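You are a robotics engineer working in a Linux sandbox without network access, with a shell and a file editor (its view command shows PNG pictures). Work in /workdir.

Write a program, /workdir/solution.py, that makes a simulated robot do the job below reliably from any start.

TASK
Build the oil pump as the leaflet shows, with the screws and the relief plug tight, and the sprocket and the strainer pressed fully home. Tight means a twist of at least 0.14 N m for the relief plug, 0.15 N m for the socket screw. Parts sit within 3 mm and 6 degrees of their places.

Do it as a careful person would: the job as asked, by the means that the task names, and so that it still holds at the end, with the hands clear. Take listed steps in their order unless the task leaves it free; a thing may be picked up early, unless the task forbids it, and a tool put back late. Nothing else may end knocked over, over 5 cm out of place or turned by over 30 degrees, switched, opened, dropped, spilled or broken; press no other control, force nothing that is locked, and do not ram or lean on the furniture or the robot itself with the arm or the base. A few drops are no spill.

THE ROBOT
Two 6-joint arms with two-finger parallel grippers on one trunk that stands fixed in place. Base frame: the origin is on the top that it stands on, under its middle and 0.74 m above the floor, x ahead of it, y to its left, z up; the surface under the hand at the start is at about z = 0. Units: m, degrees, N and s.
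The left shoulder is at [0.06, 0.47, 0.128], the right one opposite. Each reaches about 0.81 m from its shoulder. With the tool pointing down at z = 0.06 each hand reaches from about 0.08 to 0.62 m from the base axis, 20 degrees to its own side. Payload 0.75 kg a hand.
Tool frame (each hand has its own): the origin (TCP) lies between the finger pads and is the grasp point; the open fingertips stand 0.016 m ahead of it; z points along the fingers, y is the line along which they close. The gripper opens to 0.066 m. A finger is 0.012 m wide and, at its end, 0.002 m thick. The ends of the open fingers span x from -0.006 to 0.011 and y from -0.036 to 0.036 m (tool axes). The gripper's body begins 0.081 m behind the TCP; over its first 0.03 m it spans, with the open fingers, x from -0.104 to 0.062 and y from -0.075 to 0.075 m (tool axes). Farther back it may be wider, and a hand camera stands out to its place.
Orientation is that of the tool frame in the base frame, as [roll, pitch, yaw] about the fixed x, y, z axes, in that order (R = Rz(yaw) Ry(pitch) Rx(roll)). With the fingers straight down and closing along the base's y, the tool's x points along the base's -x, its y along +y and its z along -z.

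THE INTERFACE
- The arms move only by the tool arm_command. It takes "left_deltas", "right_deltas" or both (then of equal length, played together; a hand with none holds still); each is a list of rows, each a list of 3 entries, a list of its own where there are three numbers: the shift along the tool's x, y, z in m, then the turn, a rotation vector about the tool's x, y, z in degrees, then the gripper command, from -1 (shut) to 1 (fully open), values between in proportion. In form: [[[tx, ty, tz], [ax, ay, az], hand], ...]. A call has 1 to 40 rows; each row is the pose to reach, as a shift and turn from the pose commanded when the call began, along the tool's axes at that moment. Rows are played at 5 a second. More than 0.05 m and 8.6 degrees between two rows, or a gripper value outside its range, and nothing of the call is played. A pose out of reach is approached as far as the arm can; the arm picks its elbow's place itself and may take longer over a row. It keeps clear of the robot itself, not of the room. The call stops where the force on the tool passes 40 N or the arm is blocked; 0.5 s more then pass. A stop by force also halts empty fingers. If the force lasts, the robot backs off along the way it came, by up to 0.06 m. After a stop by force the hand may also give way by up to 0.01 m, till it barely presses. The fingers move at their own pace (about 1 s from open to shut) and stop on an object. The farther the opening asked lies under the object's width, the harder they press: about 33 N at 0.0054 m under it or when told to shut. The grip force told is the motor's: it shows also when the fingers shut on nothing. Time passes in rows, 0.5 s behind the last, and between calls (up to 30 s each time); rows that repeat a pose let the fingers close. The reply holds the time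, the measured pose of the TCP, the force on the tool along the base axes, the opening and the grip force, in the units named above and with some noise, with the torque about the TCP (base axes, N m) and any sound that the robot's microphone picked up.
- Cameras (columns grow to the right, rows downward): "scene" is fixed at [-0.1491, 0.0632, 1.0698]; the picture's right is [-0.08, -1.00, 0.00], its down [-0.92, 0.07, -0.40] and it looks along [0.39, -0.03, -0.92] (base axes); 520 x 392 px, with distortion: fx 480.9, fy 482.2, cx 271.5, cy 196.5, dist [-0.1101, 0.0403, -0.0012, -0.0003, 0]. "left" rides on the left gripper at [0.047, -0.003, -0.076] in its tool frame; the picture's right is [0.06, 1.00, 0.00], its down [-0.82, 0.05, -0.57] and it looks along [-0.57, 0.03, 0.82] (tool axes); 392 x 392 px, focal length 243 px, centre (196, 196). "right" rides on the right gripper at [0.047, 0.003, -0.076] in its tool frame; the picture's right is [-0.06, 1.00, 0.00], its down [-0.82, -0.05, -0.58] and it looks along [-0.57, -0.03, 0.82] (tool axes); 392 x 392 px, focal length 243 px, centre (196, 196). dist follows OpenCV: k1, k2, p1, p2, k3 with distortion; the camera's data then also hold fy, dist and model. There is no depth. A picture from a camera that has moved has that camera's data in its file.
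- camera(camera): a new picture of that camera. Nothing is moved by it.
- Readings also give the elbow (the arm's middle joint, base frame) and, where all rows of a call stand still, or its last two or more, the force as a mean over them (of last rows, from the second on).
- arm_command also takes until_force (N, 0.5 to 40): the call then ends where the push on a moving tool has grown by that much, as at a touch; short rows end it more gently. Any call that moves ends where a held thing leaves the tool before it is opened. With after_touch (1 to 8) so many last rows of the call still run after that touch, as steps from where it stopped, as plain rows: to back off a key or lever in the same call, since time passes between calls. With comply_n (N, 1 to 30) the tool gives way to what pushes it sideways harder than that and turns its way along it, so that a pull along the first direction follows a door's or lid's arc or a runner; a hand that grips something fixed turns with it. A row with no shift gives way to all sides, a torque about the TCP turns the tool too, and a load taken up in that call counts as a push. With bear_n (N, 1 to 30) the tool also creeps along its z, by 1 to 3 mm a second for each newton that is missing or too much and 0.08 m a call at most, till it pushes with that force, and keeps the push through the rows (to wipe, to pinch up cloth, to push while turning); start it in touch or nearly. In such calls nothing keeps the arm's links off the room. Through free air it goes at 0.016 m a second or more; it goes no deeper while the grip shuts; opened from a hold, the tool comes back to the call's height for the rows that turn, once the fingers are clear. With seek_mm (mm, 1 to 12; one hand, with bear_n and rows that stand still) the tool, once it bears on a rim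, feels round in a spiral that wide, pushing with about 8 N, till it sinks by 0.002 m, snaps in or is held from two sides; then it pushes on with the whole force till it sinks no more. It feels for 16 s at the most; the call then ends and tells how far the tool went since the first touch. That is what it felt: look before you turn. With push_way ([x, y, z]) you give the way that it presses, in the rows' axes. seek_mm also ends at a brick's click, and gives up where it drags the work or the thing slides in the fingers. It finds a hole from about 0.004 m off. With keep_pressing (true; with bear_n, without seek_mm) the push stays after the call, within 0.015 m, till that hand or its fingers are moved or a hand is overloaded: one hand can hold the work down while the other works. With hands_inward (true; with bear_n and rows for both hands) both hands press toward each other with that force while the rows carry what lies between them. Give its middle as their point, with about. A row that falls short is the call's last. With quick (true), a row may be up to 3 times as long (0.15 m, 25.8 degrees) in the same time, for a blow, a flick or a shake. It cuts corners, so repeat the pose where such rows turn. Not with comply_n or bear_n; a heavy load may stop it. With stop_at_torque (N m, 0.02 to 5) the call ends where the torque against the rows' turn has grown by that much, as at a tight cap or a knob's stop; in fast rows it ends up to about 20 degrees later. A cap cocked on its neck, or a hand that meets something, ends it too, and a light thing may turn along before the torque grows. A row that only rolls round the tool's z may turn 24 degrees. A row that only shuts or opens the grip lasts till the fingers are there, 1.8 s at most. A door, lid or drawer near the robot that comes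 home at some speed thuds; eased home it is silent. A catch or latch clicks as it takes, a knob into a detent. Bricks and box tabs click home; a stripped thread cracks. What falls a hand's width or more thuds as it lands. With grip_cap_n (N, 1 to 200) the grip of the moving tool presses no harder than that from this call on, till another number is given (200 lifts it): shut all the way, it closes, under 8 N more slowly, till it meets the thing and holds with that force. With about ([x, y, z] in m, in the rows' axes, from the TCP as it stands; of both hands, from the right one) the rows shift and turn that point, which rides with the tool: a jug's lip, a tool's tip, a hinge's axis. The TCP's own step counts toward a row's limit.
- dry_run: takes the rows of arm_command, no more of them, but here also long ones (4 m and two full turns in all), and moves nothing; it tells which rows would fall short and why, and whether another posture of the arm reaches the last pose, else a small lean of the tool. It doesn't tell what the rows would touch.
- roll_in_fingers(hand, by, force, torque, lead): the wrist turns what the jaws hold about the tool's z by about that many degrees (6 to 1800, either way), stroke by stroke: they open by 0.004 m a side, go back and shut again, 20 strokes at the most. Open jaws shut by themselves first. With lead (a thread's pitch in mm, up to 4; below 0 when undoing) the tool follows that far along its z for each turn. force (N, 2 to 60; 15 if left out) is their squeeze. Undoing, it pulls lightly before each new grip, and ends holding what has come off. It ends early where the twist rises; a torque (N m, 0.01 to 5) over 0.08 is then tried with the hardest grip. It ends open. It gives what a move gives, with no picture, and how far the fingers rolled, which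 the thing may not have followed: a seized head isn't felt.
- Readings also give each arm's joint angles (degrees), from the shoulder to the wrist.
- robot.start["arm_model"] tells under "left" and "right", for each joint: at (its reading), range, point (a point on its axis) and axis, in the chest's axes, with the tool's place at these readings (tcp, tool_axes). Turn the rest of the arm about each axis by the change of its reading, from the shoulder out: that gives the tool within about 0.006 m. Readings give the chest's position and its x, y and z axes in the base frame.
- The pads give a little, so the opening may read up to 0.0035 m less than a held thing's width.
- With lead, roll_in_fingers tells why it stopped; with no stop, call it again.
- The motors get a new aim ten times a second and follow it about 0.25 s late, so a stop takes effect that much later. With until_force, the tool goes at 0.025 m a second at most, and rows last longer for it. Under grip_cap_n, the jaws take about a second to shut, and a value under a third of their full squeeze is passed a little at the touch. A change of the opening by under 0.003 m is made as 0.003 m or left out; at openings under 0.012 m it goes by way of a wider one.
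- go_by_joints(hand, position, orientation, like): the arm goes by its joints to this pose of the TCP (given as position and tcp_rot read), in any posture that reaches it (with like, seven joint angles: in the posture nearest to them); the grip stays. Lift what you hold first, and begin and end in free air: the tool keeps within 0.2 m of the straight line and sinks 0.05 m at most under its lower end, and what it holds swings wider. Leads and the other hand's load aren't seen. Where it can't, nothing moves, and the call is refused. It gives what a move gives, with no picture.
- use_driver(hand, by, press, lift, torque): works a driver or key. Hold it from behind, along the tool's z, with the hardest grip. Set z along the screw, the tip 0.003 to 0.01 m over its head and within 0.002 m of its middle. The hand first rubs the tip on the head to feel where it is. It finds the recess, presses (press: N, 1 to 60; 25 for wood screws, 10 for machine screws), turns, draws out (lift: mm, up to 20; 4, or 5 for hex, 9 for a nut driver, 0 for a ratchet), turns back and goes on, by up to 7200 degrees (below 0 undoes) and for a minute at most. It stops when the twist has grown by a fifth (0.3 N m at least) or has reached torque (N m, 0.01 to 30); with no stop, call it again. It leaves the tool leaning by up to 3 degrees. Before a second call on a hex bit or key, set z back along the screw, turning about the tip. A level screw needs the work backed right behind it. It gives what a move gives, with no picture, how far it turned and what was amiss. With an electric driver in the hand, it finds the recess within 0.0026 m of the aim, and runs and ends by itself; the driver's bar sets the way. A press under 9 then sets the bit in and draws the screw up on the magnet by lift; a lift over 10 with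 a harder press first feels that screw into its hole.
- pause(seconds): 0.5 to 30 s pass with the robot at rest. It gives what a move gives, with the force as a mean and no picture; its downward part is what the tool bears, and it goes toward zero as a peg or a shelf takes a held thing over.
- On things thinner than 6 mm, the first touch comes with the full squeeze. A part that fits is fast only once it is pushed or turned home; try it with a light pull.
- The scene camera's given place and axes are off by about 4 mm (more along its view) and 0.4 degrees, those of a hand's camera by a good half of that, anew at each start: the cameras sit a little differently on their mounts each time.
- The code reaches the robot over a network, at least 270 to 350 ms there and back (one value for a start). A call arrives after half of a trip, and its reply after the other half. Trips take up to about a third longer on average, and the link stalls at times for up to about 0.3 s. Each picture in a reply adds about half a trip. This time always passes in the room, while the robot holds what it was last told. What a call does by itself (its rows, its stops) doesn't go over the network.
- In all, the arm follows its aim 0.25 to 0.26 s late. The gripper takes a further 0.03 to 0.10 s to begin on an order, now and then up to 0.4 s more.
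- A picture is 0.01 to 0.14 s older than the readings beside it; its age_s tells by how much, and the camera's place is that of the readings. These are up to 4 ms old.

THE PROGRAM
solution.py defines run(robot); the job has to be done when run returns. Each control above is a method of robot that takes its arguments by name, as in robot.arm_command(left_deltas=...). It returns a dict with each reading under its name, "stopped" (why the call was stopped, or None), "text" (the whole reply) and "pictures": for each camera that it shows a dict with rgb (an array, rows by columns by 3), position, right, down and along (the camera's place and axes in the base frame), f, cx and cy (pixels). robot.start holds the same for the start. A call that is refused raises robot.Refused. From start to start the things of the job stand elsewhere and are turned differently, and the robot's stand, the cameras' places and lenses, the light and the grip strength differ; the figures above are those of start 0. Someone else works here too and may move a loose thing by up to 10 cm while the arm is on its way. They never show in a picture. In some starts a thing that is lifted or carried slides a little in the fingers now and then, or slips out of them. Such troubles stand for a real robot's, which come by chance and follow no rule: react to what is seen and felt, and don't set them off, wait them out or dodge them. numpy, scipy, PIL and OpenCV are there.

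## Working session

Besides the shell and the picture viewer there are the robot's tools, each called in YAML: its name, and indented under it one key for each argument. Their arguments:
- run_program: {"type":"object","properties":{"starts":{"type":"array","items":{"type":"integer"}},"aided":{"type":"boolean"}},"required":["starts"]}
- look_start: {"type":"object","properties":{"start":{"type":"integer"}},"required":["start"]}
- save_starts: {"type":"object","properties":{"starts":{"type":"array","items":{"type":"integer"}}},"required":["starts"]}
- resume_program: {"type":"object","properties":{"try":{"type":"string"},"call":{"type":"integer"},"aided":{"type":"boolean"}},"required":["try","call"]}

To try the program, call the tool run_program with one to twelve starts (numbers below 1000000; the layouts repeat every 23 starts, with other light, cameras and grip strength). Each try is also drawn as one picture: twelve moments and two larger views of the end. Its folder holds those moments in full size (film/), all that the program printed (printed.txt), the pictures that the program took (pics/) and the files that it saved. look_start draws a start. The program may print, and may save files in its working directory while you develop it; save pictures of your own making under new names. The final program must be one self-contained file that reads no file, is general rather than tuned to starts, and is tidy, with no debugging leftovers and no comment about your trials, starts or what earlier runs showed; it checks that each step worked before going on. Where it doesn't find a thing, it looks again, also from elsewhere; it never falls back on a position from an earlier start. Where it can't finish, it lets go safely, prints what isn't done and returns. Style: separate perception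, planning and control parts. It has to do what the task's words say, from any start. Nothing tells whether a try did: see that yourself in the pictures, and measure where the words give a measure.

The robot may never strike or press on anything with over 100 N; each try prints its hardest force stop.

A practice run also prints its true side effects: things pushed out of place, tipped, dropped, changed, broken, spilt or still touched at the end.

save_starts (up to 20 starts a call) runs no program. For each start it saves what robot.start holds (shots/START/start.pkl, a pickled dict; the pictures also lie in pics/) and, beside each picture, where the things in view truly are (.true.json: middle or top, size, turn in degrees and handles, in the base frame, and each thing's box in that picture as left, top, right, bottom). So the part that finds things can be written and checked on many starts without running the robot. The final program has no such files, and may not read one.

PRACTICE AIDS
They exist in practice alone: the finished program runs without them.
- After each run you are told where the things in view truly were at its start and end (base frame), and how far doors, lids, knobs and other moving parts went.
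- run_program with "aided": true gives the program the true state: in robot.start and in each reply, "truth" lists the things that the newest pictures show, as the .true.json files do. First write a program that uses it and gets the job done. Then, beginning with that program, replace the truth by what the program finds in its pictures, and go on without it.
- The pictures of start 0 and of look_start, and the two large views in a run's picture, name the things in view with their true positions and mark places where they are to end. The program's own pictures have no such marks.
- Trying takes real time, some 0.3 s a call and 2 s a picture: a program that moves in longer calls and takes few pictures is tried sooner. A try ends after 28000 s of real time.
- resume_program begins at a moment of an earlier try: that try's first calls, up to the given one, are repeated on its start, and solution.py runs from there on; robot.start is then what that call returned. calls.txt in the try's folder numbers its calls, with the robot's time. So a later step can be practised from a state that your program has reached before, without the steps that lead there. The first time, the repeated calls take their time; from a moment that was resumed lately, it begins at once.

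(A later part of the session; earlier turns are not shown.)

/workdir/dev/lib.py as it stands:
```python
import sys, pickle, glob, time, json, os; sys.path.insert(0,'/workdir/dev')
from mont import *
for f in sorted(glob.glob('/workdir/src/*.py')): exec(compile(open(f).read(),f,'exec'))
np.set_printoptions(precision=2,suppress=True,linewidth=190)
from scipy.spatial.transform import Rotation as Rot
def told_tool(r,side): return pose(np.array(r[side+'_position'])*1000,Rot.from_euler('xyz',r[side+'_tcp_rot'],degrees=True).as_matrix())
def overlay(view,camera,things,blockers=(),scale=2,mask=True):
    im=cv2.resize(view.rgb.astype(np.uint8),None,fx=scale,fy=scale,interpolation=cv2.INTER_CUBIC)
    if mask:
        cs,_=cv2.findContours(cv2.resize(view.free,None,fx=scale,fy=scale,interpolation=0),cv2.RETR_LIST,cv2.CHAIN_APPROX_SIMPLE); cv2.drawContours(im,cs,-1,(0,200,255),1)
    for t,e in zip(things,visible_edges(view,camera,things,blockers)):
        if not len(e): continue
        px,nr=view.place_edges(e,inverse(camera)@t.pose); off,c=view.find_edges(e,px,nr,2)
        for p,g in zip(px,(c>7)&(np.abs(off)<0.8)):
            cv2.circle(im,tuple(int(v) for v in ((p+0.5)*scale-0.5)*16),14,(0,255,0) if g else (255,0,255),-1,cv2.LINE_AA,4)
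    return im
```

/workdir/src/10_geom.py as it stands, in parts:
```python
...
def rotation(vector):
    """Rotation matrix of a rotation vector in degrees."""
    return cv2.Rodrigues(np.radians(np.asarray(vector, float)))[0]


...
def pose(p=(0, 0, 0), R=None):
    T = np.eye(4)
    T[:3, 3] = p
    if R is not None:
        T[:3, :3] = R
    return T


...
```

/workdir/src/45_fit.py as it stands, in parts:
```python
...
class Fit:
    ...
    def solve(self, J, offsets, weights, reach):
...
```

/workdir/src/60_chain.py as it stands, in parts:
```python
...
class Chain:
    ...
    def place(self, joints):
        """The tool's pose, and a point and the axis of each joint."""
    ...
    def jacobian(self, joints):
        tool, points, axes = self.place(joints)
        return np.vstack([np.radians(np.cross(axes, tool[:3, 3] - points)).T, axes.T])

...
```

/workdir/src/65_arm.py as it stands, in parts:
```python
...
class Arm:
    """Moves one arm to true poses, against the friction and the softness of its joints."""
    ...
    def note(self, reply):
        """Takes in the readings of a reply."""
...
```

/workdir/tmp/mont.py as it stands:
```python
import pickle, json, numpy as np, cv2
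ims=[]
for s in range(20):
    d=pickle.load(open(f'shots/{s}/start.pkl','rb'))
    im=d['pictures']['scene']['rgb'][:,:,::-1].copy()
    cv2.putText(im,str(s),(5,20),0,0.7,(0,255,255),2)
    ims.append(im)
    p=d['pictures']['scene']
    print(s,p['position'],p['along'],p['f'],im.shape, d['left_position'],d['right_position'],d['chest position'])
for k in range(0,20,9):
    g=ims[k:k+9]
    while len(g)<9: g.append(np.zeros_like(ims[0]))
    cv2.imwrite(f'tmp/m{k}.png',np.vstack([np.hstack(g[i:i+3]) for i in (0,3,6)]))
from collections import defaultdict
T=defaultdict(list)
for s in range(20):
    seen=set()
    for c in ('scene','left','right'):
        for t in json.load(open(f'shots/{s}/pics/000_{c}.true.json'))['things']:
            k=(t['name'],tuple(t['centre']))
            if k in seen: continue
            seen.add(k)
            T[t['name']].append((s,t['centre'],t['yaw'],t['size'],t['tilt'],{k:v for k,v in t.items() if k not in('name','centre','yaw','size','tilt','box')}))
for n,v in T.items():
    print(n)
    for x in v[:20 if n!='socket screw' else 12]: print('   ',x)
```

run_program:
  starts: [10,3]
  aided: true

```text
start 10: the program ran to its end; ended at 446 s after 272 calls; force stops 1, the hardest at 40 N; side effects: none; picture: runs/013_start10/film.png
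truly, at the start (base frame, m): idler pin middle [0.3, 0.295, 0.023], turned -90.0 degrees; drive gear middle [0.3, 0.349, 0.05], turned -90.0 degrees; idler gear middle [0.25, 0.49, 0.012], turned -119.0 degrees; relief piston middle [0.275, -0.104, 0.015], turned -90.0 degrees; relief spring middle [0.275, -0.14, 0.015], turned -90.0 degrees; pump cover middle [0.359, 0.479, 0.014], turned -105.0 degrees; shaft seal middle [0.049, -0.214, 0.005], turned -100.0 degrees; relief plug middle [0.225, -0.178, 0.019], turned -90.0 degrees; chain sprocket middle [0.368, -0.254, 0.009], turned -99.0 degrees; oil strainer middle [0.21, 0.35, 0.044], turned -90.0 degrees; socket screw middle [0.207, -0.14, 0.018], turned -90.0 degrees; socket screw middle [0.207, -0.104, 0.018], turned -90.0 degrees; socket screw middle [0.241, -0.14, 0.018], turned -90.0 degrees; socket screw middle [0.241, -0.104, 0.018], turned -90.0 degrees; hex key middle [0.307, -0.178, 0.07], turned -90.0 degrees; leaflet middle [0.526, 0.022, 0.133], turned -91.0 degrees
truly, at the end (base frame, m): idler pin middle [0.3, 0.295, 0.023], turned -90.0 degrees; drive gear middle [0.3, 0.349, 0.05], turned -90.0 degrees; idler gear middle [0.25, 0.49, 0.012], turned -119.0 degrees; relief piston middle [0.275, -0.104, 0.015], turned -90.0 degrees; relief spring middle [0.275, -0.14, 0.015], turned -90.0 degrees; pump cover middle [0.359, 0.479, 0.014], turned -105.0 degrees; shaft seal middle [0.049, -0.214, 0.005], turned -100.0 degrees; relief plug middle [0.225, -0.178, 0.019], turned -90.0 degrees; chain sprocket middle [0.368, -0.254, 0.009], turned -99.0 degrees; oil strainer middle [0.21, 0.35, 0.044], turned -90.0 degrees; socket screw middle [0.207, -0.14, 0.018], turned -90.0 degrees; socket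 screw middle [0.207, -0.104, 0.018], turned -90.0 degrees; socket screw middle [0.241, -0.14, 0.018], turned -90.0 degrees; socket screw middle [0.241, -0.104, 0.018], turned -90.0 degrees; hex key middle [0.307, -0.178, 0.07], turned -90.0 degrees

start 3: the program ran to its end; ended at 482 s after 278 calls; force stops 0; side effects: none; picture: runs/013_start3/film.png
truly, at the start (base frame, m): drive gear middle [0.25, 0.349, 0.05], turned -90.0 degrees; relief piston middle [0.225, -0.104, 0.015], turned -90.0 degrees; relief spring middle [0.225, -0.14, 0.015], turned -90.0 degrees; pump cover middle [0.338, 0.475, 0.014], turned -105.0 degrees; shaft seal middle [0.082, -0.259, 0.005], turned -81.0 degrees; relief plug middle [0.175, -0.178, 0.019], turned -90.0 degrees; chain sprocket middle [0.243, -0.317, 0.009], turned -93.0 degrees; oil strainer middle [0.16, 0.35, 0.044], turned -90.0 degrees; socket screw middle [0.157, -0.14, 0.018], turned -90.0 degrees; socket screw middle [0.157, -0.104, 0.018], turned -90.0 degrees; socket screw middle [0.191, -0.14, 0.018], turned -90.0 degrees; socket screw middle [0.191, -0.104, 0.018], turned -90.0 degrees; leaflet middle [0.405, 0.022, 0.133], turned -88.0 degrees; hex key middle [0.257, -0.178, 0.07], turned -90.0 degrees
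truly, at the end (base frame, m): idler pin middle [0.25, 0.295, 0.023], turned -90.0 degrees; drive gear middle [0.25, 0.349, 0.05], turned -90.0 degrees; idler gear middle [0.219, 0.475, 0.012], turned -54.0 degrees; relief piston middle [0.225, -0.104, 0.015], turned -90.0 degrees; relief spring middle [0.225, -0.14, 0.015], turned -90.0 degrees; pump cover middle [0.338, 0.475, 0.014], turned -105.0 degrees; shaft seal middle [0.082, -0.259, 0.005], turned -81.0 degrees; relief plug middle [0.175, -0.178, 0.019], turned -90.0 degrees; chain sprocket middle [0.243, -0.317, 0.009], turned -93.0 degrees; oil strainer middle [0.16, 0.35, 0.044], turned -90.0 degrees; socket screw middle [0.157, -0.14, 0.018], turned -90.0 degrees; socket screw middle [0.157, -0.104, 0.018], turned -90.0 degrees; socket screw middle [0.191, -0.14, 0.018], turned -90.0 degrees; socket screw middle [0.191, -0.104, 0.018], turned -90.0 degrees; hex key middle [0.257, -0.178, 0.07], turned -90.0 degrees; leaflet middle [0.405, 0.022, 0.133], turned -88.0 degrees
```

```bash
cd /workdir; cat runs/013_start10/log.txt | sed 's/array//; s/  */ /g; s/\[ /[/g' | grep -v '^grip\|look' | cut -c1-210; cat runs/013_start3/log.txt | sed 's/array//; s/  */ /g; s/\[ /[/g' | grep  '^left\|^right' | cut -d']' -f1,4
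```

```text
left 14 [0.15 -0.21 3.63] [0.77 0.22 2.81] [0.87 0.22 2.91] [1.2 0.6 -3.68] [1.88 1.16 0.99]
left 8 [0.79 1.11 2.59] [0.13 -0.08 2.81] [0.16 0.04 2.81] [1.33 0.71 -4.69] [1.53 0.98 0.57]
left 4 [0.87 1.36 2.92] [0.08 0.07 3.02] [0.08 0.18 3.12] [0.86 0.39 -3.36] [0.86 0.51 0.5 ]
left 6 [1.05 1.27 3.87] [-0.23 0.06 2.02] [-0.11 0.04 2.13] [-0.18 0.6 -4.98] [-0.2 1.16 0.28]
left 6 [0.62 0.4 4.34] [0.19 -0.02 2.22] [0.19 0.08 2.22] [0.48 0.44 -3.14] [0.61 0.18 2.04]
left 2 [0.24 0.82 2.68] [0.18 0.06 2.39] [0.27 -0.03 2.59] [0.16 -0.25 -4.29] [0.55 0.16 1.99]
left 9 [0.34 -0.43 2.52] [0.06 0.1 2.6 ] [0.13 0.18 2.6 ] [-0.25 1.58 -3.01] [0.34 2.12 1.55]
left 6 [-0.03 1.86 2.62] [0.14 0.19 3.08] [0.15 0.27 3.07] [0.14 0.25 -3.93] [0.22 0.87 3.38]
[-0.09 -0.03 -0.23 0.17 0.1 -0.12] [0.17 0.66 0.38 0.24 0.23 0.17]
F 5 [0.51 0.33 0.87] [-0.01 0.59 0.11] [-0.9 -0.9 2.8] lead [-0. 0.42 0.36 -0.06 -0.09 -0.01] tau [0.47 -1.2 -0.91 0.28 -0.1 0.02] 
F 10 [0.51 0.32 0.86] [-0.04 0.58 0.11] [0.3 -3.1 8.6] lead [-0. 0.9 0.64 -0.19 -0.07 0. ] tau [0.43 -3.56 -3.11 0.17 -0.4 -0.02] 
F 10 [0.53 0.31 0.87] [-0.1 0.57 0.08] [0.5 -3.6 11. ] lead [0.01 0.92 0.61 -0.21 -0.03 0.05] tau [0.4 -4.4 -3.75 0.19 -0.33 0.03] 
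F 20 [0.68 0.37 0.9 ] [-0.16 0.32 0.08] [0.1 -2.6 17.6] lead [-0.09 1.86 1.18 -0.15 -0.01 -0.18] tau [0.35 -7.34 -5.45 0.35 -0.39 0.05] 
F 20 [0.68 0.37 0.9 ] [-0.16 0.32 0.08] [0.8 -1.3 19. ] lead [0. 1.76 1.33 -0.3 -0.19 0. ] tau [-0.14 -7.84 -5.52 0.12 -0.19 0.06] 
F 30 [0.73 0.45 0.83] [-0.13 0. 0.08] [0. -3.7 32.7] lead [-0.14 2.71 1.88 -0.12 -0.13 -0.29] tau [0.59 -13.15 -9.36 0.43 -0.1 0.03] 
F 30 [0.74 0.53 0.83] [-0.19 -0.03 0.08] [1. -5.7 32.6] lead [0. 2.7 1.9 -0.27 -0.16 -0. ] tau [0.56 -13.23 -10.07 0.42 -0.54 0.03] 
F 35 [0.78 0.51 0.86] [-0.2 -0.25 0.08] [1. -4.5 35.8] lead [-0.1 3.14 2.25 -0.1 -0.18 -0.19] tau [0.36 -14.51 -10.6 0.31 -0.36 0.03] 
F 35 [1.79 1.35 1.03] [-0.15 -0.15 0.16] [-0.1 0.1 -0.2] lead [0.21 3.1 2.34 -0.26 -0.39 0.16] tau [0.05 0.12 0.13 -0.08 0.05 -0.03] stops so far: 1, the hardest at 40 N stopped in row 3 (left hand): the force 
[0.1 2.08 1.69 0.13 -0.04 -0.27]
right 14 [1.5 -0.22 4. ] [-0.02 -0.67 2.1 ] [-0.02 -0.57 2.1 ] [-0.03 -1.08 -6.22] [-0.43 -0.6 -2.89]
right 1 [-0.55 0.78 4.93] [0.15 -0.16 1.69] [0.14 0.03 2.1 ] [0.88 -0.28 -4.44] [1.25 -0.18 -3.9 ]
right 3 [0.41 0.2 5.31] [0.17 0.08 2.68] [0.3 -0.59 2.47] [-0.13 -1.83 -2.55] [-0.1 -1.71 -2.22]
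right 2 [-0.08 -1.18 3.69] [-0.1 -0.16 1.93] [-0.1 -0.25 1.73] [0.58 -1. -3.44] [0.18 -2.6 -1.38]
right 14 [0.6 0.25 4.93] [-0.65 -0.38 -1.84] [-0.66 -0.39 -1.53] [-1.56 -0.48 -3.1 ] [-1.49 -0.02 -4.76]
right 14 [0.24 -0.32 3.58] [0.12 0.6 1.72] [0.02 0.4 1.61] [-0.46 0.22 -2.15] [-1.9 -0.05 -0.08]
right 2 [-0.87 -0.55 3.92] [0.08 -0.02 1.25] [-0.03 -0.16 1.34] [0.06 0.4 -4.28] [-0.52 0.97 -3.73]
right 0 [0.03 0.16 3.37] [0.03 0.16 3.37] [-0.07 0.07 2.86] [-1.08 -0.53 -6.21] [-1.57 -1.21 -1.83]
[-0.02 -1. 0.76 0.33 -0.62 0.12] [0.14 0.64 0.29 0.19 0.25 0.19]
F 5 [0.4 0.19 2.81] [0.16 0.05 -0.21] [0.3 0.8 4.5] lead [0.02 0.6 0.47 0. 0.52 0.04] tau [-0.04 -2.67 -1.96 -0. -0.61 0.01] 
F 10 [0.55 0.28 2.77] [0.23 0.21 -0.25] [2.5 7.8 10. ] lead [0.08 1.19 0.92 -0.1 1.19 0.13] tau [-0.04 -5.97 -5.84 -0.13 -2.19 -0.04] 
F 10 [0.55 0.28 2.76] [0.24 0.26 -0.31] [1.1 8.8 8.5] lead [0.01 1.21 0.9 0.05 1.16 -0.02] tau [0.91 -5.19 -5.49 0.11 -2.21 -0.08] 
F 20 [0.1 -0.66 2.65] [-0.14 0.36 -0.38] [1.5 8.9 15.2] lead [-0.03 2.36 1.97 0.18 1.81 -0.06] tau [0.73 -9.37 -8.37 0.08 -3.18 -0.09] 
F 20 [0.02 -0.79 2.66] [-0.21 0.37 -0.39] [2. 10.4 14.3] lead [-0.01 2.4 1.84 0.2 2.18 -0. ] tau [0.63 -8.95 -8.49 0.13 -3.39 0. ] 
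F 30 [0.05 -1.66 2.44] [-0.42 0.53 -0.66] [5.4 16.5 23.2] lead [0.03 3.6 2.74 0.24 3.12 -0.2 ] tau [-0.11 -14.38 -13.7 -0.27 -5.4 -0.1 ] 
F 30 [-0.16 -2.55 2.56] [-0.72 0.55 -0.94] [4. 17. 23.2] lead [-0.06 3.61 2.79 0.45 2.96 -0.35] tau [0.77 -14.37 -13.71 -0.08 -5.4 -0.16] 
F 35 [-0.33 -3.38 2.45] [-0.98 0.79 -1.44] [6.6 20.1 28.4] lead [0. 4.15 3.29 0.4 3.41 -0.45] tau [-0.18 -17.47 -16.61 -0.23 -6.46 -0.05] 
F 35 [-0.41 -3.71 2.45] [-1.08 0.84 -1.55] [5.7 21. 27.4] lead [-0. 4.2 3.15 0.41 3.66 -0.06] tau [0.43 -16.93 -16.4 -0.03 -6.49 -0.04] 
F 0 [-0.84 -4.67 2.71] [-1.19 1.08 -1.6 ] [0.8 4.7 5. ] lead [0.06 0.11 -0.1 -0.25 -0.18 0.1 ] tau [0.32 -2.64 -2.72 0.05 -0.83 -0. ] 
[0.13 -1.74 0.28 0.41 -0.55 -0.46]
left 4 [0.57 0.04 3.22] [-0.45 1.02 -4.58
left 11 [1.16 -0.37 3.72] [-0.46 1.19 -3.46
left 0 [0.09 -0.12 3.09] [-1.18 -0.29 -5.14
left 1 [0.5 0.52 3.13] [-1.12 -0.46 -3.36
left 4 [-1.06 0.9 3.11] [-0.51 0.81 -4.06
left 8 [0.01 0.69 3.82] [-0.66 1.66 -1.92
left 4 [1.7 0.84 3.64] [-0.38 0.8 -2.82
left 5 [0.94 1.02 1.94] [-0.41 2.03 -2.6 
right 9 [-0.37 -0.9 3.44] [-0.48 -1.36 -5.76
right 6 [0.38 1.45 1.34] [-0.72 0.2 -2.15
right 13 [-0.78 -0.99 2.98] [-0.34 0.12 -5.59
right 4 [1.18 0.49 2.02] [0.14 -0.22 -5.17
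right 14 [0.28 0.69 3.37] [-0.72 0.03 -3.4 
right 14 [0.61 -0.69 5.02] [-0.2 0.7 -4.21
right 2 [-0.65 0.06 5.34] [0.07 -0.71 -4.57
right 14 [-1.03 -1.31 3.98] [-0.04 1.19 -2.92
```

```bash
cd /workdir; cat > dev/an5.py <<'EOF'
exec(open('dev/lib.py').read())
def trace(run,side):
    st,rec=pickle.load(open(f'runs/{run}/rec.pkl','rb'))
    class Rb: start=st
    a=Arm(Rb,side); C=a.chain.place(a.aim)[0]; aim=a.aim; out=[]
    for i,(name,kw,r) in enumerate(rec):
        if name=='camera' or isinstance(r,tuple): continue
        rows=kw.get(side+'_deltas'); aims=[]
        if rows:
            for row in rows: aim=a.chain.solve(C@pose(np.array(row[0])*1000,rotation(row[1])),aim); aims.append(aim)
            C=a.chain.place(aim)[0]
        elif name!='pause': continue
        q0=a.joints; a.note(r); tau=a.chain.jacobian(a.joints).T@np.r_[a.force*0.0573,a.torque]
        out.append((i,name,np.array(aims) if aims else aim[None],q0,a.joints,tau,r['clock']))
    return out
if __name__=='__main__':
    o=trace(sys.argv[1],sys.argv[2]); a,b=map(int,sys.argv[3:5])
    for i,name,aims,q0,q1,tau,t in o[a:b]: print(i,name[:3],len(aims),'push',aims[-min(2,len(aims))]-q0,'got',q1-q0,'lead',aims[-1]-q1,'tau',-tau)
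EOF
python dev/an5.py 013_start10 left 33 62 | sed 's/  */ /g; s/\[ /[/g; s/0\./\./g'
```

```text
50 arm 4 push [-.04 -. -.16 .43 -.3 -.6 ] got [-.01 .02 .02 -.05 -.15 -.5 ] lead [-.03 -.02 -.17 .27 .17 .08] tau [-.05 .03 1.25 .02 .69 .02]
51 arm 4 push [-.04 -. -.16 .58 .17 .17] got [. -.02 .01 .09 .01 .32] lead [-.04 .01 -.17 .2 .16 -.25] tau [.17 -.47 -.27 .12 .19 .01]
52 arm 4 push [-.04 -. -.16 .56 .17 -.19] got [-.01 -. . .02 -. .06] lead [-.03 -. -.16 .17 .17 -.25] tau [-.36 -.56 -.31 -.07 .23 .04]
53 arm 4 push [-.04 -. -.16 .64 .17 -.4 ] got [-.01 .02 -.03 .19 -.01 -.24] lead [-.03 -.02 -.13 -. .18 -.08] tau [-. .15 .92 -.13 .42 -.04]
54 arm 4 push [-.04 -. -.16 .51 .17 -.05] got [-. -.01 -.01 .03 .03 -.11] lead [-.04 .01 -.15 -.01 .14 .02] tau [-.34 -.73 -1.08 -.06 -.21 .04]
55 arm 4 push [-.04 -. -.16 .51 .17 .13] got [.03 -.07 .02 -.23 .05 .3 ] lead [-.07 .07 -.18 .23 .12 -.28] tau [.29 -.11 .64 .07 .35 .01]
56 arm 4 push [-.04 -. -.16 .77 -.23 -.19] got [-. -.02 .01 .11 -.09 -.06] lead [-.04 .02 -.17 .07 .18 -.13] tau [-.04 .18 .9 -.1 .42 -.05]
57 arm 4 push [-.04 -. -.16 .68 .17 -.19] got [-.04 .04 . .2 -.04 -.2 ] lead [-.01 -.04 -.16 -.13 .21 .01] tau [-.36 .31 .96 -.24 .37 .01]
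58 pau 1 push [-.01 -.04 -.16 -.13 .21 .01] got [.02 -.01 .01 -.06 .01 .02] lead [-.03 -.04 -.17 -.07 .21 -.02] tau [.11 .12 1.1 -.02 .56 -.02]
59 arm 4 push [-.04 1.63 -.16 -.08 .17 -.19] got [-.03 1.06 -.01 -.28 .05 .06] lead [-.01 -.02 -.15 .2 .13 -.25] tau [-.21 -.38 -.95 . -.31 .04]
60 arm 4 push [-.04 -1.55 -.16 -.08 .17 -.19] got [.03 -.73 -.01 -.13 .04 -.02] lead [-.07 -.23 -.15 .05 .14 -.17] tau [-.27 -.22 .33 -.14 .36 -.02]
61 arm 3 push [-1.08 4.97 -12.65 .27 7.89 -1.04] got [-.9 4.27 -12.01 .02 7.49 -.92] lead [-.18 .7 -.65 .25 .4 -.12] tau [-.16 -.95 -2.59 . -1.31 -. ]
62 arm 2 push [.15 1.43 2.29 .33 -3.05 .35] got [-.03 .89 1.93 .23 -2.75 .26] lead [.18 .54 .36 .1 -.3 .08] tau [.2 .83 1.05 .16 .19 .02]
63 arm 2 push [.23 1.07 1.72 -.35 -2.23 -.08] got [.15 .31 1.7 -.6 -2.25 .05] lead [.07 .76 .02 .25 .02 -.13] tau [.14 1.37 1.02 -.01 -.11 -.03]
64 arm 4 push [-.02 .04 -.21 .56 -.34 -.09] got [-.02 .02 .01 .18 -.2 -.15] lead [. .03 -.22 .15 .17 .05] tau [-.01 .07 .63 -.09 .32 -.03]
65 arm 4 push [-.02 .04 -.21 .48 .16 .26] got [-. -.02 -.01 .1 .09 .18] lead [-.02 .06 -.2 .09 .06 -.1 ] tau [-.3 -.52 -1.28 -.05 -.53 .02]
66 arm 4 push [-.02 .04 -.21 .42 -.23 -.09] got [. . -.02 . -.03 . ] lead [-.02 .04 -.19 .09 .11 -.09] tau [.04 -.13 .54 .06 .29 .01]
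67 arm 4 push [-.02 .04 -.21 .47 .16 -.09] got [-.01 .01 -.01 .1 -.01 -.02] lead [-.01 .04 -.19 -. .16 -.07] tau [.24 -.2 .05 .18 .31 -.03]
68 pau 1 push [-.01 .04 -.19 -. .16 -.07] got [-.01 -.02 .01 -. .01 -. ] lead [-.01 .06 -.2 -. .15 -.07] tau [.21 -.17 .2 .14 .35 .01]
69 arm 4 push [-.02 1.64 -.21 -.02 .16 -.09] got [-.01 .85 -.02 -.18 -.01 -.08] lead [-.01 .19 -.19 .16 .17 -.02] tau [.09 -.09 .25 .01 .17 -.02]
70 arm 4 push [-.02 -1.25 -.21 -.02 .16 -.09] got [. -.52 .02 -.02 -.01 -.09] lead [-.02 -.14 -.23 . .17 . ] tau [.53 -.7 .09 .29 .41 -.01]
71 arm 3 push [3.79 -3.45 -2.9 .51 5.64 3.82] got [3.93 -2.64 -2.21 .08 5.22 3.77] lead [-.15 -.81 -.69 .43 .41 .05] tau [.35 -1.83 -.97 .23 .36 .03]
72 arm 2 push [-.63 1. 2.28 .53 -3.03 -.19] got [-.41 .35 2.15 .03 -3.08 .04] lead [-.22 .65 .13 .49 .05 -.23] tau [.02 1.23 .99 .1 -.07 .03]
73 arm 2 push [.13 1.22 1.46 .55 -1.81 -.28] got [-.01 .37 1.46 -. -1.85 -.02] lead [.14 .84 . .56 .04 -.27] tau [.14 1.25 .96 .17 -.09 .04]
74 arm 4 push [-.1 .86 -.27 .78 -.25 -.47] got [-.01 .46 -.09 .21 -.09 -.05] lead [-.09 -.22 -.19 .32 .13 -.25] tau [-.15 -.19 .65 -.08 .65 .01]
75 arm 4 push [-.1 -.69 -.27 .65 .21 -.5 ] got [-.01 -.04 -.03 .26 .31 -.08] lead [-.09 -.11 -.24 .09 -.09 -.18] tau [.08 -.57 -1.18 -.01 -.42 -.01]
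76 arm 4 push [-.1 .03 -.27 .17 -.37 -.46] got [.03 -.01 -.03 -.05 -.21 -.07] lead [-.13 .05 -.25 .22 .16 -.12] tau [-.14 -.62 -.24 .04 .31 .03]
77 arm 4 push [-.1 .03 -.27 .17 .21 .2 ] got [-.01 .01 -.06 . .11 -. ] lead [-.09 .02 -.22 .17 .11 -.07] tau [-.06 -.68 -.9 .06 -.16 .01]
78 arm 4 push [-.1 .03 -.27 .17 .21 .19] got [-.01 -.02 -.01 .01 .02 -.01] lead [-.09 .05 -.26 .16 .2 -.08] tau [.12 -.42 -.67 .13 -.19 .04]
```

```bash
cd /workdir && ls && wc -l src/* dev/*
```

```text
__pycache__
dev
pics
runs
shots
solution.py
src
start0
tmp
    12 src/00_head.py
   117 src/10_geom.py
    90 src/20_shape.py
   133 src/30_things.py
    91 src/40_view.py
   153 src/45_fit.py
    51 src/60_chain.py
    63 src/62_calibration.py
   147 src/65_arm.py
    48 src/67_eye.py
    17 dev/an1.py
    21 dev/an2.py
    34 dev/an3.py
     8 dev/an4.py
    18 dev/an5.py
    56 dev/ba0.py
    31 dev/base0.py
     6 dev/build.sh
    58 dev/cal.py
    56 dev/cal1.py
    53 dev/cal2.py
    56 dev/cal3.py
    24 dev/exp1.py
    23 dev/exp10.py
    42 dev/exp2.py
    33 dev/exp3.py
    25 dev/exp4.py
    27 dev/exp5.py
    16 dev/exp6.py
    43 dev/exp7.py
    14 dev/exp8.py
    24 dev/exp9.py
    28 dev/kin.py
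    16 dev/lib.py
    28 dev/mont.py
    26 dev/rec.py
    96 dev/scrap.py
    11 dev/see.py
  1795 total
```

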